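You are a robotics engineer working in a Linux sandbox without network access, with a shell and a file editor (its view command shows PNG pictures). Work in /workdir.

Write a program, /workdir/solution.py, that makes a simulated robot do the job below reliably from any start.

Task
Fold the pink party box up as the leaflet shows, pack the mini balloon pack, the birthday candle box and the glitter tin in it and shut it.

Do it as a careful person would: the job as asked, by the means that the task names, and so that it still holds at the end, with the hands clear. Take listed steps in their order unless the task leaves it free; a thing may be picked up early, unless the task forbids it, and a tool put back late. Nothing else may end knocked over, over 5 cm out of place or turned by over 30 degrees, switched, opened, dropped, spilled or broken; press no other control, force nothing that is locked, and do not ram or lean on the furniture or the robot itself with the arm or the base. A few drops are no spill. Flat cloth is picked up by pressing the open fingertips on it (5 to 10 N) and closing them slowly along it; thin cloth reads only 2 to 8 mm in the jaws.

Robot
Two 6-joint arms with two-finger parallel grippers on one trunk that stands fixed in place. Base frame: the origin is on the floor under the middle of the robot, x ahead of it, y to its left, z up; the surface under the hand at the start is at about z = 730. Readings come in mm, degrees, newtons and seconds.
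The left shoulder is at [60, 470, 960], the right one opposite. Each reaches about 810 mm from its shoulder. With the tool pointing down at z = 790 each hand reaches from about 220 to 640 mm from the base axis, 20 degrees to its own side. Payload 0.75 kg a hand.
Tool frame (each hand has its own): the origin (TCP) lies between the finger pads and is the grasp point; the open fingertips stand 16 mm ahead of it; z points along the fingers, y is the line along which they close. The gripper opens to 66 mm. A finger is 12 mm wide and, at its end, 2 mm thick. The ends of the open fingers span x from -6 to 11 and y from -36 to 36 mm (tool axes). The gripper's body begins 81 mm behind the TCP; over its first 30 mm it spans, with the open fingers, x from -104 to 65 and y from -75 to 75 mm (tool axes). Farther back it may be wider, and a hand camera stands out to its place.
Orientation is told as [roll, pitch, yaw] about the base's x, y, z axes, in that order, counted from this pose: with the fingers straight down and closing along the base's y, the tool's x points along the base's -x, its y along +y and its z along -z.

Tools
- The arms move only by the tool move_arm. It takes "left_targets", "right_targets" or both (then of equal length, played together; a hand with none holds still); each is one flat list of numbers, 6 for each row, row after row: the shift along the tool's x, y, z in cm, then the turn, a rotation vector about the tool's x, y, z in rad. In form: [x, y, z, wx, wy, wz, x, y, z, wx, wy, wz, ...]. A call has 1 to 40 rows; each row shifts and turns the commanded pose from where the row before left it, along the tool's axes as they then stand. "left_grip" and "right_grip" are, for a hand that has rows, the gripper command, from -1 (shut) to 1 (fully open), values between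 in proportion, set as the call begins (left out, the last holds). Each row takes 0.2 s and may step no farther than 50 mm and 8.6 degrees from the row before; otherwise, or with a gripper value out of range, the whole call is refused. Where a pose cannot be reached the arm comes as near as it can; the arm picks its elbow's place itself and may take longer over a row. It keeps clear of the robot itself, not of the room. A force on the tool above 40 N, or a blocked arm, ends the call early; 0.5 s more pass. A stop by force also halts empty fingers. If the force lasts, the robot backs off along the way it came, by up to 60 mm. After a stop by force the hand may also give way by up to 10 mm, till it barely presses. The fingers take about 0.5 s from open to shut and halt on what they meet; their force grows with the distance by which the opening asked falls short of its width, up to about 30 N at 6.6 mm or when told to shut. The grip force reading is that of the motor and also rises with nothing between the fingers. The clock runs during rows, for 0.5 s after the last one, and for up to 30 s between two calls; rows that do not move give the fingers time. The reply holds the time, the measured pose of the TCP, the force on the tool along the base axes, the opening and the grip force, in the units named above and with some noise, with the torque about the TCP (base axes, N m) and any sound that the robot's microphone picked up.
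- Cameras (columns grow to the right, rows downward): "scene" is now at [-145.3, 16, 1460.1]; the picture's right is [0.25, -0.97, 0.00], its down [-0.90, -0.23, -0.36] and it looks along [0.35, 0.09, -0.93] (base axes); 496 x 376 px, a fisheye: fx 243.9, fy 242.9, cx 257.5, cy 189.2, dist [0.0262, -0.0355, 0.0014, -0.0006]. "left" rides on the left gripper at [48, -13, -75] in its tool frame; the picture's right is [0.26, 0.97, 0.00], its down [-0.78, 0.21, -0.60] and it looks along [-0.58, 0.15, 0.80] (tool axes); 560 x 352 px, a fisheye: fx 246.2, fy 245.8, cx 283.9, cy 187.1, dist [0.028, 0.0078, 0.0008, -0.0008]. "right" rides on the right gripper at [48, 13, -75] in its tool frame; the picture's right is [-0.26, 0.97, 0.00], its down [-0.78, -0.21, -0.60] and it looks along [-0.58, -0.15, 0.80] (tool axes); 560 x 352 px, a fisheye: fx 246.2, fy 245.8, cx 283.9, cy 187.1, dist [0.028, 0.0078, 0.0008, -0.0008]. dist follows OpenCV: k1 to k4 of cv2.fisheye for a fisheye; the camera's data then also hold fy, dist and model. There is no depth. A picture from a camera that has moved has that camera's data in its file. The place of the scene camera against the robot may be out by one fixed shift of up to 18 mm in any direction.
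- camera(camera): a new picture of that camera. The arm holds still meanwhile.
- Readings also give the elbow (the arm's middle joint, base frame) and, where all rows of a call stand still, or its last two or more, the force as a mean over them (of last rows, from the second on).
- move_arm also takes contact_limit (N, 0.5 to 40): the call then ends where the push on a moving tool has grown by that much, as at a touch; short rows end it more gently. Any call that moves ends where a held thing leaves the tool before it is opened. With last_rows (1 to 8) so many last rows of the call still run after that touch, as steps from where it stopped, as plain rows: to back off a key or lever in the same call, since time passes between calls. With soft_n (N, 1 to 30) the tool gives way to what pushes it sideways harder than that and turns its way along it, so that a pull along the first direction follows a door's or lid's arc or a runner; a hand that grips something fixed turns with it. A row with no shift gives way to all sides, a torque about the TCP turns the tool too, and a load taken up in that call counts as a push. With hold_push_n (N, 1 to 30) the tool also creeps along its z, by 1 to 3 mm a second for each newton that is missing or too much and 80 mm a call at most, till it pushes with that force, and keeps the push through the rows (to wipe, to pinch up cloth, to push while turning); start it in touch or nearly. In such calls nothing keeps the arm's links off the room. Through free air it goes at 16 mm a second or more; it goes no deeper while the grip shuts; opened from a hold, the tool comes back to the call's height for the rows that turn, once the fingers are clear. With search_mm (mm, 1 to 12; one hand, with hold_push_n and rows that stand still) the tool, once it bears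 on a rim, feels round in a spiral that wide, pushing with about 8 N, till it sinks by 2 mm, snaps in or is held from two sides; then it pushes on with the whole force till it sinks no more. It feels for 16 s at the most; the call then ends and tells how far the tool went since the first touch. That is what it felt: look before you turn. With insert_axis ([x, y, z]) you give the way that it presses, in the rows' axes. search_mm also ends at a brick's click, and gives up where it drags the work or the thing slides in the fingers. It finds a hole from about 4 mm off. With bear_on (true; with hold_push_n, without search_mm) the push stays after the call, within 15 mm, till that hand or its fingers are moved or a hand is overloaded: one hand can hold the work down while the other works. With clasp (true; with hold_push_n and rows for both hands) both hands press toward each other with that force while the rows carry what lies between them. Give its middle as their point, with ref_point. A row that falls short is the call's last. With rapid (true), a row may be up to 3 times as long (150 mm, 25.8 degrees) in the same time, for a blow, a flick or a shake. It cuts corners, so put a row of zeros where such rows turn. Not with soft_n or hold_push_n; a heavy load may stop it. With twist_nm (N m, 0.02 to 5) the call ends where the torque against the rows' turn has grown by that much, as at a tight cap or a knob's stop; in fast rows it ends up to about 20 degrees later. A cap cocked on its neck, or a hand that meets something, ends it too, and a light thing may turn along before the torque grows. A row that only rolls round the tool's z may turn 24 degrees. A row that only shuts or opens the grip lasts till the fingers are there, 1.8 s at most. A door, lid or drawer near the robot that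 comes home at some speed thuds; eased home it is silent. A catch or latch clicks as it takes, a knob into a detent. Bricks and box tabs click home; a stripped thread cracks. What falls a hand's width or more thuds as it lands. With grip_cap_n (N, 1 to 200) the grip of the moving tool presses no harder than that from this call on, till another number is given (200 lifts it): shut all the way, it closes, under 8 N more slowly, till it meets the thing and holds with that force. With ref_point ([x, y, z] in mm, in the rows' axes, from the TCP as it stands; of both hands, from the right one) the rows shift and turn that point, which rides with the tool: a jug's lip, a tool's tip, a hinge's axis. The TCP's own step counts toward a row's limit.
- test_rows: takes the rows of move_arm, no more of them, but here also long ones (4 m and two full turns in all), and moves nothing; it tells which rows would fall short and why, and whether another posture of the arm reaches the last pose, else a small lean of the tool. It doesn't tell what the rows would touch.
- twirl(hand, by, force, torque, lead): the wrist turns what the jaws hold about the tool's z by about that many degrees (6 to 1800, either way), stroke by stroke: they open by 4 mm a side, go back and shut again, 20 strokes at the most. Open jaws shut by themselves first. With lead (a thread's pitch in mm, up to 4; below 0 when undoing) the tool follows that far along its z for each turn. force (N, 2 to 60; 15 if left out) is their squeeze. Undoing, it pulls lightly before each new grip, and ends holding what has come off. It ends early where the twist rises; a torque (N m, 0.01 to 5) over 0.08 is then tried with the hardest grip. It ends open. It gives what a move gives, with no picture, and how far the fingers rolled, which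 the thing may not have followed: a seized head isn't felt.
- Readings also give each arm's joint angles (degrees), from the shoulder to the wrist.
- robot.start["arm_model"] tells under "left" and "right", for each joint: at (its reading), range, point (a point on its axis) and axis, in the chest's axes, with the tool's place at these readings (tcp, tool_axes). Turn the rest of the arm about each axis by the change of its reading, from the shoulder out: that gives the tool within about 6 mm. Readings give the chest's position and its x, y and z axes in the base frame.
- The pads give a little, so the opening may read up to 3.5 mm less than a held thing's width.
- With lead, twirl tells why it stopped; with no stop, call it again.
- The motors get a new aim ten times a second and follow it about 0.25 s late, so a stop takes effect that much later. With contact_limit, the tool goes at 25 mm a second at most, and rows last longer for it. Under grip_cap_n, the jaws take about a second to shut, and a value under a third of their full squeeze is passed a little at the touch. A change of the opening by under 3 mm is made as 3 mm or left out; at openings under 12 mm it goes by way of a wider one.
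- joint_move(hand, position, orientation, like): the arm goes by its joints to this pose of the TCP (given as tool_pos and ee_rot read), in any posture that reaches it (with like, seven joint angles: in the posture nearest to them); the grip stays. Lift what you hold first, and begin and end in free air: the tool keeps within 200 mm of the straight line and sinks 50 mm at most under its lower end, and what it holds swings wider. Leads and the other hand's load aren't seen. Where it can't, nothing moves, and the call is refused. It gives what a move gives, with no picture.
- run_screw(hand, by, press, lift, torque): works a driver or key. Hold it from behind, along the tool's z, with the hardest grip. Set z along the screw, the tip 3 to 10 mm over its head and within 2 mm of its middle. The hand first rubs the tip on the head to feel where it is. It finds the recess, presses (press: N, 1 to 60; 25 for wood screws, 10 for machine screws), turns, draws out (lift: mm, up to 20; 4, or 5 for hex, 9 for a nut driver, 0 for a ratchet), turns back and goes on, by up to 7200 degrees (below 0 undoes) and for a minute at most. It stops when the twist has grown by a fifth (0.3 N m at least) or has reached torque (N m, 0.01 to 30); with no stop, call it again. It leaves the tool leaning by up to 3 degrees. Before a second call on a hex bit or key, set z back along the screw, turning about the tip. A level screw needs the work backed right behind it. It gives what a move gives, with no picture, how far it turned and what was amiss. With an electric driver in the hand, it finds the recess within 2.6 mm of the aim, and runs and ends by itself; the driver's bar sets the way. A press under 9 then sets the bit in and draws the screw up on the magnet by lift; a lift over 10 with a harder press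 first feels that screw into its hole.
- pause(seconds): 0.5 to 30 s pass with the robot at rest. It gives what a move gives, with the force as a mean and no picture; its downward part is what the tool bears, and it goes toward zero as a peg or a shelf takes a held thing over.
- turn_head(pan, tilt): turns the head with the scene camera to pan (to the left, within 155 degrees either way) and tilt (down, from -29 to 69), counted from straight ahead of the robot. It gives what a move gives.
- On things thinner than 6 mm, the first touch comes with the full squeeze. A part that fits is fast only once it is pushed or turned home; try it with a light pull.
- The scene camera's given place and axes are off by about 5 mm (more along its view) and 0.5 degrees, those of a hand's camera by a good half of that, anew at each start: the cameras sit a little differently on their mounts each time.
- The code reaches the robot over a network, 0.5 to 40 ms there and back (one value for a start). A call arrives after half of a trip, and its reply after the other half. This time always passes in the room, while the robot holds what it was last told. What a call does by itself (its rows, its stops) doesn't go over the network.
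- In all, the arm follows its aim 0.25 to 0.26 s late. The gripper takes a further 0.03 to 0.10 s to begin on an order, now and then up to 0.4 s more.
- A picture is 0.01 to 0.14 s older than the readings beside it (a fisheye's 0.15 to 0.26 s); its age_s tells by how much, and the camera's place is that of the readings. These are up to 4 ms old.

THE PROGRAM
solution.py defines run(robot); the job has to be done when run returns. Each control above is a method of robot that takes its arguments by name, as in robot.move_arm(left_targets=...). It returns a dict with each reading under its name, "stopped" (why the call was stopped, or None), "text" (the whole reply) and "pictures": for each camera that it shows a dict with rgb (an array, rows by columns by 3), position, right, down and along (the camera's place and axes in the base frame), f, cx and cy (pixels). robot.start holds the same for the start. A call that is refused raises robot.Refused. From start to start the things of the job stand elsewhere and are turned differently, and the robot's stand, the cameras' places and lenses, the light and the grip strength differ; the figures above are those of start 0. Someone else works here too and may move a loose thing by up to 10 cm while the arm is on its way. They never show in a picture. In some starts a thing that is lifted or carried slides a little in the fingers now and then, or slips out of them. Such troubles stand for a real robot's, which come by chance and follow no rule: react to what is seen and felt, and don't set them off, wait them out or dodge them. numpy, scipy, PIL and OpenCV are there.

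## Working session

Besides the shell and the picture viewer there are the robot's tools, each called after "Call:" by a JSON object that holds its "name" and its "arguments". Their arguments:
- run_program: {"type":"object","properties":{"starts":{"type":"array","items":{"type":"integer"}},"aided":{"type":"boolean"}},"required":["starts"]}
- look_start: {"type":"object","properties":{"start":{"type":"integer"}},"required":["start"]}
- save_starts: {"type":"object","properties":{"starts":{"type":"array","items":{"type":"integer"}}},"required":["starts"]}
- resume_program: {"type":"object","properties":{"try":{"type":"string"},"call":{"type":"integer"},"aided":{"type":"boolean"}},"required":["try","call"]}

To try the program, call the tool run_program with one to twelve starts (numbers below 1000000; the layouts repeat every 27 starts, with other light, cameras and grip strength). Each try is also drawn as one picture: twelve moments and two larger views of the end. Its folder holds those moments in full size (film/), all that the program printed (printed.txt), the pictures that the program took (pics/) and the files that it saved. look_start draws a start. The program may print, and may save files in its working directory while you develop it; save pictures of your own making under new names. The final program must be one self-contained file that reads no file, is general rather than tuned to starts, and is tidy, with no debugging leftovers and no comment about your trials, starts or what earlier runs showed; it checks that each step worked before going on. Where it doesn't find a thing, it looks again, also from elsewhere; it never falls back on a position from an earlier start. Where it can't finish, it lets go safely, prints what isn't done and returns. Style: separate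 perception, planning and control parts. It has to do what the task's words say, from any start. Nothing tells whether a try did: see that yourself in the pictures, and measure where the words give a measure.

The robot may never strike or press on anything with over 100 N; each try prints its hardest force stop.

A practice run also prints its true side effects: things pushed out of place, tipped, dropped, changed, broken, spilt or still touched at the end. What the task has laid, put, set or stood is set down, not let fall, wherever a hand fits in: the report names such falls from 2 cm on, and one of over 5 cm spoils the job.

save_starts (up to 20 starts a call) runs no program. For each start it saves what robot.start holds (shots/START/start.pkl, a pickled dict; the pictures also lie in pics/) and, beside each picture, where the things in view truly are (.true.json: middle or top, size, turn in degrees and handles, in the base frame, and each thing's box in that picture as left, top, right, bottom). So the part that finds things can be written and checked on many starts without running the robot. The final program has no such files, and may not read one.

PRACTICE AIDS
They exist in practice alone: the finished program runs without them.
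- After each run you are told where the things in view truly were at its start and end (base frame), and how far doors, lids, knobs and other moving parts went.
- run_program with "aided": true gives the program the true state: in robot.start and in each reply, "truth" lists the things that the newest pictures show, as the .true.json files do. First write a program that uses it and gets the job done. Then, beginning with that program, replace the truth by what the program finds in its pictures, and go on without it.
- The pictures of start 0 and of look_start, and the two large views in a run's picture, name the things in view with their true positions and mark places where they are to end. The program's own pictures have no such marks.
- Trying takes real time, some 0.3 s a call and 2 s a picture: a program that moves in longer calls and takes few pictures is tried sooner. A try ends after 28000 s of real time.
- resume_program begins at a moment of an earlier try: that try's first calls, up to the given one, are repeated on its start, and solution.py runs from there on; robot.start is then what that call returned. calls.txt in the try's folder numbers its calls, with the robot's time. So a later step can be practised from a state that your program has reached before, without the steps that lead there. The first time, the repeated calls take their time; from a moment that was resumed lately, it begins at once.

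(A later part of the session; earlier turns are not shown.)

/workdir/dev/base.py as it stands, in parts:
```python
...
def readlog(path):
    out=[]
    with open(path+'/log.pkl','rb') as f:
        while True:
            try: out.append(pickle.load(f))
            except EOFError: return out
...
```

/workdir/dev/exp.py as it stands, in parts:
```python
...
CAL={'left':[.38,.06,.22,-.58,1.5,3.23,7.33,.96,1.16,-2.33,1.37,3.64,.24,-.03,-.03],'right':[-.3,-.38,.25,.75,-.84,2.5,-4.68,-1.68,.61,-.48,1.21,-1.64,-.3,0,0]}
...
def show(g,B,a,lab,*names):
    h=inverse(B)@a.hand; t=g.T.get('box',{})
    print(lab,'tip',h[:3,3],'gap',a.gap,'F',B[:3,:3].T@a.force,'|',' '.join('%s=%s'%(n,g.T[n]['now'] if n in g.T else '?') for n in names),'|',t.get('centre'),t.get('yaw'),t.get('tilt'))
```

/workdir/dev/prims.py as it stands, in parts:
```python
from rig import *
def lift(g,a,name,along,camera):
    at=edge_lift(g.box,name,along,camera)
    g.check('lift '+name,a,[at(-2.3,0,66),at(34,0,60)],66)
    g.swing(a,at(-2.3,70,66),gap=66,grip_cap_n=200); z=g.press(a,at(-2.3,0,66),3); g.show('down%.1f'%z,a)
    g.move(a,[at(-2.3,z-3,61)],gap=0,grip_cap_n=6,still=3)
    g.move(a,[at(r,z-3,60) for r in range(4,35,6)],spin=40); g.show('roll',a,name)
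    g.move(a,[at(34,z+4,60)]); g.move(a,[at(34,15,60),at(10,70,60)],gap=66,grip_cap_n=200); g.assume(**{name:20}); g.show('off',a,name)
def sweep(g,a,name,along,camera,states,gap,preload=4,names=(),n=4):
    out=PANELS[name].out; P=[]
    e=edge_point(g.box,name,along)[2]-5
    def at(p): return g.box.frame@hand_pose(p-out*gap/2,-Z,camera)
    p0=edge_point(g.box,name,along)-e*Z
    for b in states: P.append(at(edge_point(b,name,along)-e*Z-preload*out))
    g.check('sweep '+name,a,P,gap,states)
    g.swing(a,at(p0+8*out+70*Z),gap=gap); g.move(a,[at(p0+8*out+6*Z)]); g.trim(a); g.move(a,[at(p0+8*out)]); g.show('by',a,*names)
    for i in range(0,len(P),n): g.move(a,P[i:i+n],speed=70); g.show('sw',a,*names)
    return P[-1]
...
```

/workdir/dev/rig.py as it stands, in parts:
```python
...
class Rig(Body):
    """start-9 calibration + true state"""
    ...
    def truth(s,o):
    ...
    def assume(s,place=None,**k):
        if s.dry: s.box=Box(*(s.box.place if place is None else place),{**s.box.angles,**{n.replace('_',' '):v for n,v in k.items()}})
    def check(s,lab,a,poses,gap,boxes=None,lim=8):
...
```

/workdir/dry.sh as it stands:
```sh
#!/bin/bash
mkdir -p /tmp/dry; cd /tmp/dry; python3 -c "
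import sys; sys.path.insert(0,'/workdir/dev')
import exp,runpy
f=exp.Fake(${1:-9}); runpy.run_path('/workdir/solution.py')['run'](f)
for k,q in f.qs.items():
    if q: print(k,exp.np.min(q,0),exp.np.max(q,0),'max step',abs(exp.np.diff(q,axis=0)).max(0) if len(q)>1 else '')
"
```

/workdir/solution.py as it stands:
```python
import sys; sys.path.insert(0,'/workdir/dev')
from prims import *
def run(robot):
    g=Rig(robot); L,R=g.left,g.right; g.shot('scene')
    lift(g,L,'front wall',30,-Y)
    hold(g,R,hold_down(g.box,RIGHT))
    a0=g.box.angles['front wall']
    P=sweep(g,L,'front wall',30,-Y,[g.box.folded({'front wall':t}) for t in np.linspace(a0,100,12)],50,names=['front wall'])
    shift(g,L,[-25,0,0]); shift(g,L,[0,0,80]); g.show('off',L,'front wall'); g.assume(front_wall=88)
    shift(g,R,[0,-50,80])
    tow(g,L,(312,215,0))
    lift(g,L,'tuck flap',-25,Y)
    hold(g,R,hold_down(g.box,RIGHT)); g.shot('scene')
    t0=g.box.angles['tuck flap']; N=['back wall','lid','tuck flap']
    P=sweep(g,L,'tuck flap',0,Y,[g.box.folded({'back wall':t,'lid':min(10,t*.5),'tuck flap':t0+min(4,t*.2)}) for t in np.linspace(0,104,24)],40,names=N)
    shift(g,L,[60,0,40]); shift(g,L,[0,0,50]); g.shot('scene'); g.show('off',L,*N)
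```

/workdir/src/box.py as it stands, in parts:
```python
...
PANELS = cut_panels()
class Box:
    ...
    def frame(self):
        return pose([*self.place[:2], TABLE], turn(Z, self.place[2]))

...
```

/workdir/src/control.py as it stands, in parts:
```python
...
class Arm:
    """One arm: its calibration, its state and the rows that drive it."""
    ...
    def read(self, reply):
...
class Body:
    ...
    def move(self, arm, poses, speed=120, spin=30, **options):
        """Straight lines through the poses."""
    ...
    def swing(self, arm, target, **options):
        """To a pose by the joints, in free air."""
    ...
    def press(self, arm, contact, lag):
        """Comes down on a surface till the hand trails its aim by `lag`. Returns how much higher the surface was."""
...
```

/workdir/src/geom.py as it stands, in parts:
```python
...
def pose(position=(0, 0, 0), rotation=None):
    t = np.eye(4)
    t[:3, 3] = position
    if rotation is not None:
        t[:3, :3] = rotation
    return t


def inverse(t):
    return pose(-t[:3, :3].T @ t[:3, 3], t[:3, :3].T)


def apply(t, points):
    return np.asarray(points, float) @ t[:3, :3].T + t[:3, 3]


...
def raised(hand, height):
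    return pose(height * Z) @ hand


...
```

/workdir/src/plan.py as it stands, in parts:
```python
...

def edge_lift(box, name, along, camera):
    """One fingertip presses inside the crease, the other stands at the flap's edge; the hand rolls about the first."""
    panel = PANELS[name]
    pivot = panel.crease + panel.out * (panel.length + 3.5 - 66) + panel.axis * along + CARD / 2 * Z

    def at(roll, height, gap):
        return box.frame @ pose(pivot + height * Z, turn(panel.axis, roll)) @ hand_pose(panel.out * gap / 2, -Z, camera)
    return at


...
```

Call:
{"name": "run_program", "arguments": {"starts": [9], "aided": true}}

```text
start 9: the program crashed; ended at 33 s after 23 calls; force stops 0; side effects: none; picture: runs/020_start9/film.png
truly, at the start (base frame, mm): pink party box middle [358.0, 220.0, 731.0], turned -92.0 degrees; mini balloon pack middle [347.0, -141.0, 747.0], turned 90.0 degrees; pink party box inside top [362.0, 220.0, 733.0], turned -92.0 degrees; birthday candle box middle [517.0, -151.0, 747.0], turned 83.0 degrees; glitter tin middle [432.0, -146.0, 747.0], turned 86.0 degrees; pink party box back wall middle [437.0, 218.0, 731.0], turned to -0.0 degrees (shut 90.0, open 0.0); pink party box right back ear middle [433.0, 116.0, 731.0], turned to 0.0 degrees (shut 90.0, open 0.0); pink party box front wall middle [280.0, 222.0, 731.0], turned to 0.0 degrees (shut 90.0, open 0.0); pink party box right outer wall middle [355.0, 109.0, 731.0], turned to -0.0 degrees (shut 90.0, open 0.0); pink party box left back ear middle [439.0, 320.0, 731.0], turned to 0.0 degrees (shut 90.0, open 0.0); pink party box left outer wall middle [362.0, 331.0, 731.0], turned to -0.0 degrees (shut 90.0, open 0.0); pink party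 box lid middle [515.0, 215.0, 731.0], turned to -0.0 degrees (shut 90.0, open 0.0); pink party box right wall top middle [354.0, 78.0, 731.0], turned to -0.0 degrees (shut 90.0, open 0.0); pink party box right front ear middle [278.0, 120.0, 731.0], turned to -0.0 degrees (shut 90.0, open 0.0); pink party box left wall top middle [362.0, 362.0, 731.0], turned to -0.0 degrees (shut 90.0, open 0.0); pink party box right lid wing middle [513.0, 124.0, 731.0], turned to 0.0 degrees (shut 90.0, open 0.0)
truly, at the end (base frame, mm): pink party box middle [363.0, 215.0, 732.0], turned -92.0 degrees; mini balloon pack middle [347.0, -141.0, 747.0], turned 90.0 degrees; pink party box inside top [367.0, 214.0, 733.0], turned -92.0 degrees; birthday candle box middle [517.0, -151.0, 747.0], turned 83.0 degrees; glitter tin middle [432.0, -146.0, 747.0], turned 86.0 degrees; pink party box left front ear middle [290.0, 320.0, 732.0], turned to 0.1 degrees (shut 90.0, open 0.0); pink party box front wall middle [285.0, 218.0, 732.0], turned to 0.0 degrees (shut 90.0, open 0.0); pink party box right inner wall middle [356.0, 43.0, 732.0], turned to -0.0 degrees (shut 90.0, open 0.0); pink party box right wall top middle [357.0, 73.0, 732.0], turned to 0.1 degrees (shut 90.0, open 0.0); pink party box right outer wall middle [359.0, 104.0, 732.0], turned to -0.1 degrees (shut 90.0, open 0.0); pink party box right back ear middle [437.0, 109.0, 732.0], turned to 0.1 degrees (shut 90.0, open 0.0); pink party box right front ear middle [282.0, 116.0, 732.0], turned to 0.0 degrees (shut 90.0, open 0.0); pink party box left outer wall middle [368.0, 325.0, 732.0], turned to 0.0 degrees (shut 90.0, open 0.0); pink party box left wall top middle [369.0, 356.0, 732.0], turned to -0.0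 degrees (shut 90.0, open 0.0); pink party box left inner wall middle [370.0, 386.0, 732.0], turned to -0.0 degrees (shut 90.0, open 0.0); pink party box right lid wing middle [516.0, 116.0, 732.0], turned to 0.0 degrees (shut 90.0, open 0.0)
truly, parts that move: pink party box back wall turns from 90 (shut) to 0 (open) degrees: -0 at the start, -0 to -0 on the way, -0 at the end; pink party box right back ear turns from 90 (shut) to 0 (open) degrees: 0 at the start, 0 to 0.1 on the way, 0.1 at the end; pink party box front wall turns from 90 (shut) to 0 (open) degrees: 0 at the start, 0 to 0 on the way, 0 at the end; pink party box right outer wall turns from 90 (shut) to 0 (open) degrees: -0 at the start, -0.1 to 0.1 on the way, -0.1 at the end; pink party box left back ear turns from 90 (shut) to 0 (open) degrees: 0 at the start, 0 to 0 on the way, 0 at the end; pink party box left outer wall turns from 90 (shut) to 0 (open) degrees: -0 at the start, -0 to 0.2 on the way, 0 at the end; pink party box lid turns from 90 (shut) to 0 (open) degrees: -0 at the start, -0 to -0 on the way, 0 at the end; pink party box right wall top turns from 90 (shut) to 0 (open) degrees: -0 at the start, -0 to 0.1 on the way, 0.1 at the end
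down0.5 [-81.6 32.0 2.2] e [-3.5 1.5 3.5] g65 F [-11 9 24]  [359 220 -2] t0
roll [-73.6 31.1 21.4] e [1.2 -3.1 4.1] g40 F [-8 4 4] fw=0 [363 215 -2] t0
off [-78.3 32.1 79.9] e [1.1 -2.0 1.7] g66 F [7 -3 -3] fw=0 [363 215 -2] t0
hold2.5 [2.1 -112.7 8.5] e [2.0 2.8 6.5] g0 F [-4 -8 7]  [363 216 -2] t0
by [-93.7 32.3 3.9] e [-3.4 2.3 -1.1] g50 F [-4 3 7] fw=0 [363 216 -2] t0
sw [-72.1 30.2 30.2] e [2.1 0.6 -0.5] g50 F [-2 -1 -7] fw=0 [364 216 -2] t0
sw [-48.4 29.8 55.4] e [1.6 0.2 -0.5] g50 F [-0 -1 -6] fw=0 [364 216 -2] t0
sw [-15.0 28.5 62.0] e [0.7 -1.3 0.3] g50 F [-6 4 2] fw=0 [364 216 -2] t0
off [-38.3 27.8 140.9] e [2.4 -2.0 -0.8] g50 F [1 1 -5] fw=0 [364 216 -2] t0
HEARD elbow: [142.0, 299.0, 1200.0] left hand out of reach, approached as far as the arm can: row 18 (row 18: the arm would meet the robot's body; short by 2.0 mm and 3.0 degre
Traceback (most recent call last):
  File "solution.py", line 11, in run
    tow(g,L,(312,215,0))
    ~~~^^^^^^^^^^^^^^^^^
  File "/workdir/dev/prims.py", line 25, in tow
    g.swing(a,at(b,110),gap=26); g.move(a,[at(b,40)]); g.grip(a,0,grip_cap_n=200); g.show('pinch',a,'front wall')
                                 ~~~~~~^^^^^^^^^^^^^^
  File "/workdir/src/control.py", line 135, in move
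    raise Trouble(f"the {arm.side} arm does not reach {np.round(target[:3, 3])}")
geom.Trouble: the left arm does not reach [273. 248. 732.]
```

```bash
cd /workdir; cat > dev/tips.py <<'E'
import sys; sys.path.insert(0,'/workdir/dev')
from rig import *
np.set_printoptions(suppress=True,precision=1,linewidth=250)
def dump(run,a,b,side='left',names=('front wall',)):
    log=readlog('runs/'+run); g=Rig.__new__(Rig); g.dry=False; g.box=None; A=Arm(log[0][4],side); A.errors=np.array(CAL[side])
    for n,tag,name,k,o in log:
        g.truth(o)
        if a<=n<=b and 'left_tool_pos' in o:
            A.read(o); h=inverse(g.box.frame)@A.hand; t=[apply(h,[1.2,s*A.gap/2,0]) for s in(1,-1)]
            print(n,t[0],t[1],'xz%.1f'%np.degrees(h[2,0]),'g',A.gap,o[side+'_gripper_force'],'F',A.force.round(),[g.box.angles[x] for x in names],g.box.place)
if __name__=='__main__':
    dump(sys.argv[1],int(sys.argv[2]),int(sys.argv[3]),*(sys.argv[4:5]),**({'names':sys.argv[5:]} if sys.argv[5:] else {}))
E
python3 dev/tips.py 014_start9 6 9; echo; python3 dev/tips.py 017_start9 13 16; echo; python3 dev/tips.py 020_start9 4 8
```

```text
6 [-111.6   31.8    7.6] [-45.6  31.4  10. ] xz-0.3 g 66.0 0.2 F [1. 1. 4.] [0.0] [358.3 220.1  -1.7]
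7 [-111.8   33.2    0.6] [-46.4  32.8   3.2] xz-0.3 g 65.4 0.1 F [-4.  5. 27.] [0.2] [359.3 219.1  -1.6]
8 [-106.5   33.1    0.8] [-46.9  32.8   3.3] xz-0.1 g 59.7 4.5 F [-10.   9.  22.] [0.2] [360.4 218.1  -1.5]
9 [-84.1  32.4  33.6] [-53.   32.    7.3] xz0.4 g 40.8 0.0 F [-5.  3.  4.] [14.8] [360.8 217.1  -1.6]

13 [-112.3   31.8    9. ] [-46.4  31.6  11.4] xz-0.3 g 66.0 0.0 F [ 3. -2.  3.] [0.1] [349.3 222.8   0.1]
14 [-112.    32.1    0.9] [-47.   32.4   3.3] xz-0.4 g 65.1 0.0 F [-9. 12. 27.] [0.1] [349.4 222.8   0.2]
15 [-106.3   32.1    1.1] [-47.9  32.3   3.4] xz0.0 g 58.5 5.5 F [-10.   9.  23.] [0.3] [352.6 219.    0.2]
16 [-95.7  32.2  34.8] [-50.3  32.    4.4] xz0.4 g 54.6 3.4 F [-6.  4. 12.] [38.2] [354.1 217.3   0. ]

4 [-112.9   30.     7. ] [-47.   30.    9.9] xz-0.1 g 66.0 0.0 F [ 2. -0.  3.] [0.0] [358.3 220.1  -1.7]
5 [-114.    30.8    1.1] [-49.3  30.8   3.2] xz-0.3 g 64.8 0.1 F [-10.   9.  24.] [0.0] [358.7 219.6  -1.7]
6 [-106.8   30.5    1.4] [-49.9  30.3   3.6] xz0.0 g 57.0 6.7 F [-8.  5. 13.] [0.0] [362.2 216.9  -1.6]
7 [-90.2  30.2  32.8] [-57.   29.7  10. ] xz1.4 g 40.2 0.1 F [-8.  4.  4.] [0.0] [363.1 215.4  -2. ]
8 [-85.1  30.7  36. ] [-61.9  30.5  20. ] xz1.1 g 28.2 0.0 F [ 4. -4. -6.] [0.0] [363.1 215.4  -2. ]
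```

```bash
cd /workdir; python3 - <<'E'
s=open('src/plan.py').read()
s=s.replace('''def edge_lift(box, name, along, camera):''','''def edge_lift(box, name, along, camera, inset):''').replace("panel.out * (panel.length + 3.5 - 66)","-panel.out * inset").replace("+ -panel","- panel")
open('src/plan.py','w').write(s)
s=open('dev/prims.py').read()
a=s.index('def lift'); b=s.index('def sweep')
s=s[:a]+'''def lift(g,a,name,along,camera,length=None,cap=6,lag=3.5):
    P=PANELS[name]; length=length or P.length; slack=65.3-length; margin=min(5,slack*.33); inset=slack-margin
    at=edge_lift(g.box,name,along,camera,inset); out=g.box.frame[:3,:3]@P.out; r0=-2.7
    g.check('lift '+name,a,[at(r0,0,66),at(34,0,60)],66)
    g.swing(a,at(r0,70,66),gap=66,grip_cap_n=200); off=0
    for i in range(3):
        z=g.press(a,pose(off*out)@at(r0,0,66),lag); e=0 if g.dry else(a.hand-at(r0,0,66))[:3,3]@out; g.show('down z%.1f e%.1f'%(z,e),a)
        if abs(e)<max(1.1,margin-2): break
        off-=e; g.move(a,[raised(a.goal,25)])
    gap=66-margin-e-1.5; S=pose(off*out)
    g.move(a,[S@at(r0,z-lag,gap)],gap=0,grip_cap_n=cap,still=3); g.show('pinch',a)
    g.move(a,[S@at(r,z-lag,gap) for r in range(4,35,6)],spin=40); g.show('roll',a,name)
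    g.move(a,[S@at(34,z+4,gap)]); g.move(a,[at(34,15,60),at(10,70,60)],gap=66,grip_cap_n=200); g.assume(**{name:20}); g.show('off',a,name)
'''+s[b:]
open('dev/prims.py','w').write(s)
s=open('solution.py').read()
s=s.replace("    lift(g,L,'front wall',30,-Y)\n","""    lift(g,L,'front wall',0,-Y,length=47.5)
    if g.box.angles['front wall']<5: lift(g,L,'front wall',30,-Y)
""")
open('solution.py','w').write(s)
E
./dry.sh | tail -2
```

```text
left [ 25.2  -2.1  58.7 -64.9  18.6 -68.5] [ 54.9  55.5 134.2  20.2  80.6 140. ] max step [ 3.1  5.2  8.5 24.1 10.  25. ]
right [ 51.3  13.8  61.1   0.   28.  -63. ] [60.9 59.8 79.6 37.7 94.3 51. ] max step [2.6 6.3 6.  3.  3.1 6.2]
```

Call:
{"name": "run_program", "arguments": {"starts": [9], "aided": true}}

```text
start 9: the program crashed; ended at 48 s after 36 calls; force stops 0; side effects: none; picture: runs/021_start9/film.png
truly, at the start (base frame, mm): pink party box middle [358.0, 220.0, 731.0], turned -92.0 degrees; mini balloon pack middle [347.0, -141.0, 747.0], turned 90.0 degrees; pink party box inside top [362.0, 220.0, 733.0], turned -92.0 degrees; birthday candle box middle [517.0, -151.0, 747.0], turned 83.0 degrees; glitter tin middle [432.0, -146.0, 747.0], turned 86.0 degrees; pink party box back wall middle [437.0, 218.0, 731.0], turned to -0.0 degrees (shut 90.0, open 0.0); pink party box right back ear middle [433.0, 116.0, 731.0], turned to 0.0 degrees (shut 90.0, open 0.0); pink party box front wall middle [280.0, 222.0, 731.0], turned to 0.0 degrees (shut 90.0, open 0.0); pink party box right outer wall middle [355.0, 109.0, 731.0], turned to -0.0 degrees (shut 90.0, open 0.0); pink party box left back ear middle [439.0, 320.0, 731.0], turned to 0.0 degrees (shut 90.0, open 0.0); pink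 party box left outer wall middle [362.0, 331.0, 731.0], turned to -0.0 degrees (shut 90.0, open 0.0); pink party box lid middle [515.0, 215.0, 731.0], turned to -0.0 degrees (shut 90.0, open 0.0); pink party box right wall top middle [354.0, 78.0, 731.0], turned to -0.0 degrees (shut 90.0, open 0.0); pink party box right front ear middle [278.0, 120.0, 731.0], turned to -0.0 degrees (shut 90.0, open 0.0); pink party box left wall top middle [362.0, 362.0, 731.0], turned to -0.0 degrees (shut 90.0, open 0.0); pink party box right lid wing middle [513.0, 124.0, 731.0], turned to 0.0 degrees (shut 90.0, open 0.0)
truly, at the end (base frame, mm): pink party box middle [365.0, 215.0, 732.0], turned -93.0 degrees; mini balloon pack middle [347.0, -141.0, 747.0], turned 90.0 degrees; pink party box inside top [369.0, 215.0, 733.0], turned -93.0 degrees; birthday candle box middle [517.0, -151.0, 747.0], turned 83.0 degrees; glitter tin middle [432.0, -146.0, 747.0], turned 86.0 degrees; pink party box left front ear middle [293.0, 321.0, 732.0], turned to 0.1 degrees (shut 90.0, open 0.0); pink party box right inner wall middle [356.0, 43.0, 732.0], turned to -0.0 degrees (shut 90.0, open 0.0); pink party box front wall middle [286.0, 219.0, 732.0], turned to 0.2 degrees (shut 90.0, open 0.0); pink party box right wall top middle [358.0, 73.0, 732.0], turned to 0.1 degrees (shut 90.0, open 0.0); pink party box right outer wall middle [359.0, 104.0, 732.0], turned to 0.0 degrees (shut 90.0, open 0.0); pink party box right back ear middle [437.0, 109.0, 732.0], turned to 0.2 degrees (shut 90.0, open 0.0); pink party box right front ear middle [282.0, 117.0, 732.0], turned to 0.0 degrees (shut 90.0, open 0.0); pink party box left outer wall middle [371.0, 326.0, 732.0], turned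 to 0.0 degrees (shut 90.0, open 0.0); pink party box left wall top middle [372.0, 356.0, 732.0], turned to -0.0 degrees (shut 90.0, open 0.0); pink party box left inner wall middle [374.0, 386.0, 732.0], turned to -0.0 degrees (shut 90.0, open 0.0); pink party box right lid wing middle [517.0, 115.0, 732.0], turned to 0.0 degrees (shut 90.0, open 0.0)
truly, parts that move: pink party box back wall turns from 90 (shut) to 0 (open) degrees: -0 at the start, -0 to 0.1 on the way, -0 at the end; pink party box right back ear turns from 90 (shut) to 0 (open) degrees: 0 at the start, 0 to 0.2 on the way, 0.2 at the end; pink party box front wall turns from 90 (shut) to 0 (open) degrees: 0 at the start, -0.3 to 0.2 on the way, 0.2 at the end; pink party box right outer wall turns from 90 (shut) to 0 (open) degrees: -0 at the start, -0 to 0.2 on the way, 0 at the end; pink party box left back ear turns from 90 (shut) to 0 (open) degrees: 0 at the start, 0 to 0.1 on the way, 0.1 at the end; pink party box left outer wall turns from 90 (shut) to 0 (open) degrees: -0 at the start, -0 to 0.1 on the way, 0 at the end; pink party box lid turns from 90 (shut) to 0 (open) degrees: -0 at the start, -0 to -0 on the way, -0 at the end; pink party box right wall top turns from 90 (shut) to 0 (open) degrees: -0 at the start, -0 to 0.1 on the way, 0.1 at the end
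down z0.6 e2.7 [-74.8 2.6 2.1] e [-2.7 2.1 4.1] g66 F [-10 10 21]  [359 220 -2] t0
pinch [-71.0 1.3 2.4] e [1.7 -1.6 3.6] g54 F [-9 6 12]  [364 216 -3] t0
roll [-69.4 2.0 19.9] e [1.0 -1.2 3.9] g32 F [-8 4 4] fw=-0 [366 215 -3] t0
off [-74.9 1.8 79.4] e [1.5 -1.3 1.2] g66 F [7 -4 -3] fw=-0 [366 215 -3] t0
down z0.6 e1.5 [-80.2 32.1 2.0] e [-1.5 2.2 4.1] g66 F [-5 7 20]  [367 215 -3] t0
down z0.6 e-2.4 [-76.0 28.6 2.0] e [0.8 -1.2 4.1] g66 F [-10 7 22]  [366 215 -3] t0
down z0.5 e0.8 [-79.2 30.8 2.0] e [0.1 1.0 4.0] g66 F [-3 6 25]  [366 215 -3] t0
pinch [-80.0 30.9 2.0] e [-3.9 1.0 3.4] g62 F [-14 9 27]  [366 215 -3] t0
roll [-70.5 31.8 16.9] e [-0.8 -0.2 -0.1] g38 F [-7 3 3] fw=0 [365 213 -3] t0
off [-73.4 32.1 76.9] e [-0.1 0.1 -1.4] g66 F [7 -4 -4] fw=0 [365 213 -3] t0
hold2.5 [0.9 -113.6 8.5] e [1.8 3.9 6.5] g0 F [-7 -12 8]  [366 216 -3] t0
by [-90.4 29.8 5.9] e [-0.1 -0.1 0.9] g50 F [1 -1 3] fw=0 [366 216 -3] t0
sw [-74.3 30.3 30.3] e [-1.5 1.1 -0.4] g50 F [-2 -0 -6] fw=0 [366 217 -3] t0
sw [-49.8 29.5 55.3] e [-1.1 0.4 -0.4] g50 F [-2 0 -6] fw=0 [366 217 -3] t0
sw [-15.0 30.2 59.8] e [-0.7 1.2 -1.7] g50 F [-8 4 2] fw=0 [366 217 -3] t0
off [-40.2 30.3 138.7] e [-0.8 1.5 -2.8] g50 F [-0 0 -6] fw=0 [366 217 -3] t0
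HEARD elbow: [143.9, 298.9, 1199.2] left hand out of reach, approached as far as the arm can: row 18 (row 18: the arm would meet the robot's body; short by 4.0 mm and 5.0 degre
Traceback (most recent call last):
  File "solution.py", line 12, in run
    tow(g,L,(312,215,0))
    ~~~^^^^^^^^^^^^^^^^^
  File "/workdir/dev/prims.py", line 31, in tow
    g.swing(a,at(b,110),gap=26); g.move(a,[at(b,40)]); g.grip(a,0,grip_cap_n=200); g.show('pinch',a,'front wall')
                                 ~~~~~~^^^^^^^^^^^^^^
  File "/workdir/src/control.py", line 135, in move
    raise Trouble(f"the {arm.side} arm does not reach {np.round(target[:3, 3])}")
geom.Trouble: the left arm does not reach [275. 249. 732.]
```

```bash
cd /workdir && ls . src dev runs | head -120 && wc -l src/*.py dev/*.py solution.py
```

```text
.:
dev
dry.sh
pics
runs
shots
solution.py
src
start0
v

dev:
__pycache__
base.py
cal1.py
cal2.py
cal3.py
cam.py
clear.py
e17.py
exp.py
fit0.py
flat.py
geo.py
kin.py
over.py
prims.py
rect.py
rig.py
sheet.py
t1.py
t10.py
t2.py
t3.py
t4.py
t5.py
t6.py
t7.py
t8.py
t9.py
tips.py

runs:
003_start0
004_start0
005_start0
006_start13
006_start9
007_start9
008_start13
008_start9
009_start9
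010_start9
011_start9
012_start9
013_start9
014_start9
015_start9
016_start9
017_start9
018_start13
018_start9
019_start13
020_start9
021_start9

src:
__pycache__
box.py
control.py
geom.py
kinematics.py
plan.py
   77 src/box.py
  171 src/control.py
   92 src/geom.py
   83 src/kinematics.py
   39 src/plan.py
   46 dev/base.py
   37 dev/cal1.py
   33 dev/cal2.py
   35 dev/cal3.py
   17 dev/cam.py
   43 dev/clear.py
   37 dev/e17.py
  101 dev/exp.py
   55 dev/fit0.py
   71 dev/flat.py
   17 dev/geo.py
   24 dev/kin.py
   18 dev/over.py
   32 dev/prims.py
   12 dev/rect.py
   50 dev/rig.py
   14 dev/sheet.py
    9 dev/t1.py
   18 dev/t10.py
    7 dev/t2.py
   16 dev/t3.py
   12 dev/t4.py
   16 dev/t5.py
   12 dev/t6.py
   13 dev/t7.py
   26 dev/t8.py
   13 dev/t9.py
   12 dev/tips.py
   17 solution.py
 1275 total
```

```bash
cd /workdir && cat src/geom.py src/kinematics.py src/control.py
```

```text
import numpy as np
import cv2
from scipy.ndimage import map_coordinates
from scipy.optimize import least_squares
from scipy.spatial.transform import Rotation

# ---------------------------------------------------------------------------
# Geometry. Lengths are in mm, angles in degrees, poses are 4 x 4 matrices.
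# ---------------------------------------------------------------------------

X, Y, Z = np.eye(3)
FINGERS_DOWN = np.diag([-1.0, 1.0, -1.0])


class Trouble(Exception):
    """A step did not work out."""


def unit(v):
    v = np.asarray(v, float)
    return v / (np.linalg.norm(v, axis=-1, keepdims=True) + 1e-12)


def turn(axis, angle):
    x, y, z = unit(axis)
    k = np.array([[0, -z, y], [z, 0, -x], [-y, x, 0]])
    a = np.radians(angle)
    return np.eye(3) + np.sin(a) * k + (1 - np.cos(a)) * k @ k


def from_rotvec(v):
    return turn(v, np.linalg.norm(v))


def to_rotvec(r):
    return np.degrees(cv2.Rodrigues(np.ascontiguousarray(r))[0].ravel())


def pose(position=(0, 0, 0), rotation=None):
    t = np.eye(4)
    t[:3, 3] = position
    if rotation is not None:
        t[:3, :3] = rotation
    return t


def inverse(t):
    return pose(-t[:3, :3].T @ t[:3, 3], t[:3, :3].T)


def apply(t, points):
    return np.asarray(points, float) @ t[:3, :3].T + t[:3, 3]


def hinge(point, axis, angle):
    r = turn(axis, angle)
    return pose(np.asarray(point, float) - r @ point, r)


def raised(hand, height):
    return pose(height * Z) @ hand


def backed(hand, distance):
    return hand @ pose(-distance * Z)


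def blend(a, b, f):
    r = a[:3, :3] @ from_rotvec(f * to_rotvec(a[:3, :3].T @ b[:3, :3]))
    return pose(a[:3, 3] + f * (b[:3, 3] - a[:3, 3]), r)


def gap_between(a, b):
    """Distance and angle between two poses."""
    return (np.linalg.norm(a[:3, 3] - b[:3, 3]),
            np.linalg.norm(to_rotvec(a[:3, :3].T @ b[:3, :3])))


def from_rpy(rpy):
    return Rotation.from_euler("xyz", rpy, degrees=True).as_matrix() @ FINGERS_DOWN


def to_rpy(r):
    return Rotation.from_matrix(r @ FINGERS_DOWN).as_euler("xyz", degrees=True)


def heading(t):
    return np.degrees(np.arctan2(t[1, 0], t[0, 0]))


def wrap(angle, period=360.0):
    return (angle + period / 2) % period - period / 2
from geom import *

# ---------------------------------------------------------------------------
# Arm model
# ---------------------------------------------------------------------------

JOINTS = [0, 1, 3, 4, 5, 6]
LINK_MASS = (0.8, 0.32, 0.41, 0.12, 0.75)


class Chain:
    """The joints of one arm as the motors know them."""

    def __init__(self, start, side):
        model = start["arm_model"][side]
        chest = np.array(start["chest position"], float) * Z
        self.home = np.array(model["at"], float)[JOINTS]
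        self.limits = np.array(model["range"], float)[JOINTS]
        self.points = np.array(model["point"], float)[JOINTS] + chest
        self.axes = unit(np.array(model["axis"], float)[JOINTS])
        axes = Rotation.from_matrix(np.array(model["tool_axes"]).T).as_matrix()
        self.tool = pose(np.array(model["tcp"]) + chest, axes)
        self.cross = np.array([np.cross(np.eye(3), a) for a in self.axes])
        self.cross2 = self.cross @ self.cross

    def links(self, q):
        """Tool pose, joint points and joint axes."""
        a = np.radians(q - self.home)[:, None, None]
        turns = np.eye(3) + np.sin(a) * self.cross + (1 - np.cos(a)) * self.cross2
        r, t = np.eye(3), np.zeros(3)
        points, axes = np.empty((6, 3)), np.empty((6, 3))
        for i in range(6):
            points[i], axes[i] = r @ self.points[i] + t, r @ self.axes[i]
            r = r @ turns[i]
            t = points[i] - r @ self.points[i]
        return pose(t, r) @ self.tool, points, axes

    def forward(self, q):
        return self.links(q)[0]

    def solve(self, target, q):
        """Joint angles near q for a tool pose, or None."""
        q = np.array(q, float)
        for _ in range(30):
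            tool, points, axes = self.links(q)
            shift = target[:3, 3] - tool[:3, 3]
            spin = to_rotvec(target[:3, :3] @ tool[:3, :3].T)
            if np.abs(shift).max() < 0.01 and np.abs(spin).max() < 0.005:
                return q
            jacobian = np.vstack([np.radians(np.cross(axes, tool[:3, 3] - points).T), axes.T])
            step = np.linalg.solve(jacobian.T @ jacobian + 1e-6 * np.eye(6), jacobian.T @ np.r_[shift, spin])
            q += step * min(1.0, 25.0 / np.abs(step).max())
        return None

    def posture(self, target):
        """Joint angles for a tool pose with the elbow up and the wrist bent forward, or None."""
        wrist = apply(target, apply(inverse(self.tool), self.points[4])) - self.points[1]
        swing = np.degrees(np.arctan2(wrist[1], wrist[0])) * self.axes[0, 2]
        home = self.points[4] - self.points[1]
        q = self.home.copy()
        q[0] += swing - np.degrees(np.arctan2(home[1], home[0])) * self.axes[0, 2]
        q[1:5] = 30, 90, 0, 60
        q[5] += wrap(to_rotvec(self.forward(q)[:3, :3].T @ target[:3, :3])[2])
        q = self.solve(target, q)
        if q is None:
            return None
        if wrap(q[4]) < 0:
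            q[3:] = q[3] + 180, -q[4], q[5] + 180
        return wrap(q)

    def within(self, q, margin=2.0):
        return bool((q > self.limits[:, 0] + margin).all() and (q < self.limits[:, 1] - margin).all())

    def gravity(self, q):
        """Torque of the arm's weight about each joint (N m)."""
        tool, p, axes = self.links(q)
        centres = [(p[1] + p[2]) / 2, (p[2] + p[3]) / 2, (p[3] + p[4]) / 2,
                   p[4] + 45 * tool[:3, 2], apply(tool, [-10, 0, -100])]
        torque = np.zeros(6)
        for link, (mass, centre) in enumerate(zip(LINK_MASS, centres), 1):
            lever = centre - p[:link + 1]
            torque[:link + 1] += 9.81e-3 * mass * (lever[:, 0] * axes[:link + 1, 1] - lever[:, 1] * axes[:link + 1, 0])
        return torque
from kinematics import *

# ---------------------------------------------------------------------------
# Control. A hand's pose is that of the point between the ends of its fingers.
# ---------------------------------------------------------------------------

TIP = pose([2.5, 0, 16])
OPENING = 66.0
SAG = np.array([0.0, 0.152, 0.135, 0.85, 0.85, 0.0])
DEAD_BAND = np.array([0.27, 0.0, 0.48, 0.18, 0.16, 0.38])
DEAD_BAND_BY_LOAD = np.array([0.0, 0.093, 0.0, 0.0, 0.0, 0.0])
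ROW_TIME = 0.2


def camera_mount(side):
    m = 1 if side == "left" else -1
    axes = np.array([[0.2560 * m, 0.9667, 0], [-0.7757, 0.2054 * m, -0.5968], [-0.5769, 0.1528 * m, 0.8024]])
    return pose([48, -13 * m, -75], Rotation.from_matrix(axes.T).as_matrix())


class Arm:
    """One arm: its calibration, its state and the rows that drive it."""

    def __init__(self, start, side):
        self.side = side
        self.chain = Chain(start, side)
        self.mount = camera_mount(side)
        self.errors = np.zeros(15)
        self.joints = self.chain.home.copy()
        self.read(start)
        self.resync()

    def hand_at(self, q, errors=None):
        """True hand pose for joint readings. Errors: joint zeros, shoulder shift, camera shift and turn."""
        e = self.errors if errors is None else errors
        return pose(e[6:9]) @ self.chain.forward(q + e[:6]) @ TIP

    def camera_at(self, q, errors=None):
        e = self.errors if errors is None else errors
        mount = pose(e[9:12], from_rotvec(e[12:15])) @ pose(rotation=self.mount[:3, :3])
        return self.hand_at(q, e) @ inverse(TIP) @ pose(self.mount[:3, 3]) @ mount

    def joints_for(self, hand, seed=None):
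        """Joint readings for a hand pose, next to the seed if one is given; None if out of reach."""
        tool = pose(-self.errors[6:9]) @ hand @ inverse(TIP)
        q = self.chain.posture(tool) if seed is None else self.chain.solve(tool, seed + self.errors[:6])
        if q is None or not self.chain.within(q - self.errors[:6]):
            return None
        return q - self.errors[:6]

    @property
    def hand(self):
        return self.hand_at(self.joints)

    @property
    def goal(self):
        return self.hand_at(self.aim)

    def read(self, reply):
        s = self.side
        self.reading = pose(reply[s + "_tool_pos"], from_rpy(reply[s + "_ee_rot"]))
        rough = np.array(reply[s + "_joint angles"], float)[JOINTS]
        fine = self.chain.solve(self.reading, rough)
        self.joints = rough if fine is None or np.abs(fine - rough).max() > 1 else fine
        self.gap = reply[s + "_finger_gap"]
        self.force = np.array(reply.get(s + "_mean force", reply[s + "_contact_force"]), float)

    def resync(self):
        """The robot has set its command so that the arm stays; how exactly is not known."""
        self.command = self.chain.forward(self.joints - SAG * self.chain.gravity(self.joints))
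        self.command_known = False
        self.aim = self.joints.copy()
        self.lead = np.zeros(6)
        self.trim = np.zeros(6)

    def drive(self, q):
        """The row that takes the joints to q, given their sag and their friction."""
        self.lead = np.clip(self.lead + (q - self.aim) / 0.15, -1, 1)
        self.aim = q
        load = self.chain.gravity(q)
        band = DEAD_BAND + DEAD_BAND_BY_LOAD * np.abs(load)
        return self.row_to(self.chain.forward(q + self.trim - SAG * load + band * self.lead))

    def row_to(self, command):
        step = inverse(self.command) @ command
        self.command = command
        return [*(step[:3, 3] / 10), *np.radians(to_rotvec(step[:3, :3]))]


class Body:
    """Both arms, moved by hand poses in the base frame."""

    def __init__(self, robot):
        self.robot = robot
        self.left, self.right = Arm(robot.start, "left"), Arm(robot.start, "right")
        self.heard = ""

    def take(self, reply):
        self.left.read(reply)
        self.right.read(reply)
        self.heard += reply.get("text", "")
        return reply

    def wake(self, arm):
        """Makes the commanded pose known; the hand has to be in free air."""
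        q = arm.joints
        command = arm.chain.forward(q - SAG * arm.chain.gravity(q))
        self.take(self.robot.joint_move(hand=arm.side, position=command[:3, 3].tolist(),
                                        orientation=to_rpy(command[:3, :3]).tolist()))
        arm.resync()
        arm.command, arm.command_known, arm.aim = command, True, q

    def play(self, arm, path, gap=None, still=0, **options):
        """Runs through joint positions, a row each. Returns why it stopped early, or None."""
        path = list(path) + [path[-1]] * still
        if gap is not None:
            options[arm.side + "_grip"] = float(np.clip(2 * gap / OPENING - 1, -1, 1))
        for first in range(0, len(path), 40):
            rows = [float(v) for q in path[first:first + 40] for v in arm.drive(q)]
            reply = self.take(self.robot.move_arm(**{arm.side + "_targets": rows}, **options))
            if reply["stopped"] or "out of reach" in reply["text"]:
                arm.resync()
                return reply["stopped"] or "out of reach"
        return None

    def move(self, arm, poses, speed=120, spin=30, **options):
        """Straight lines through the poses."""
        path, here = [arm.aim], arm.goal
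        for target in poses:
            distance, angle = gap_between(here, target)
            rows = max(1, int(np.ceil(max(distance / speed, angle / spin) / ROW_TIME)))
            for row in range(1, rows + 1):
                path.append(arm.joints_for(blend(here, target, row / rows), path[-1]))
                if path[-1] is None:
                    raise Trouble(f"the {arm.side} arm does not reach {np.round(target[:3, 3])}")
            here = target
        return self.play(arm, path[1:], **options)

    def swing(self, arm, target, **options):
        """To a pose by the joints, in free air."""
        if not arm.command_known:
            self.wake(arm)
        end = arm.joints_for(target)
        if end is None:
            raise Trouble(f"the {arm.side} arm does not reach {np.round(target[:3, 3])}")
        probe = [arm.chain.forward(q) for q in np.linspace(arm.aim, end, 11)]
        distance, angle = 10 * np.max([gap_between(a, b) for a, b in zip(probe, probe[1:])], axis=0)
        rows = int(np.ceil(max(distance / 35, angle / 6.8, np.abs(end - arm.aim).max() / 8, 1)))
        arm.trim[:] = 0
        return self.play(arm, np.linspace(arm.aim, end, rows + 1)[1:], **options)

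    def grip(self, arm, gap, still=2, **options):
        return self.play(arm, [arm.aim], gap=gap, still=still, **options)

    @staticmethod
    def trim(arm):
        """Takes up the error by which the arm has come to rest in free air."""
        arm.trim += np.clip(arm.aim - arm.joints, -1, 1)

    def press(self, arm, contact, lag):
        """Comes down on a surface till the hand trails its aim by `lag`. Returns how much higher the surface was."""
        self.move(arm, [raised(contact, 9)])
        self.trim(arm)
        depth = lag
        for _ in range(4):
            self.move(arm, [raised(contact, -depth)], speed=30)
            missing = lag - (arm.hand - arm.goal)[2, 3]
            if missing < 1:
                break
            depth += missing
        return (arm.hand - contact)[2, 3]
```

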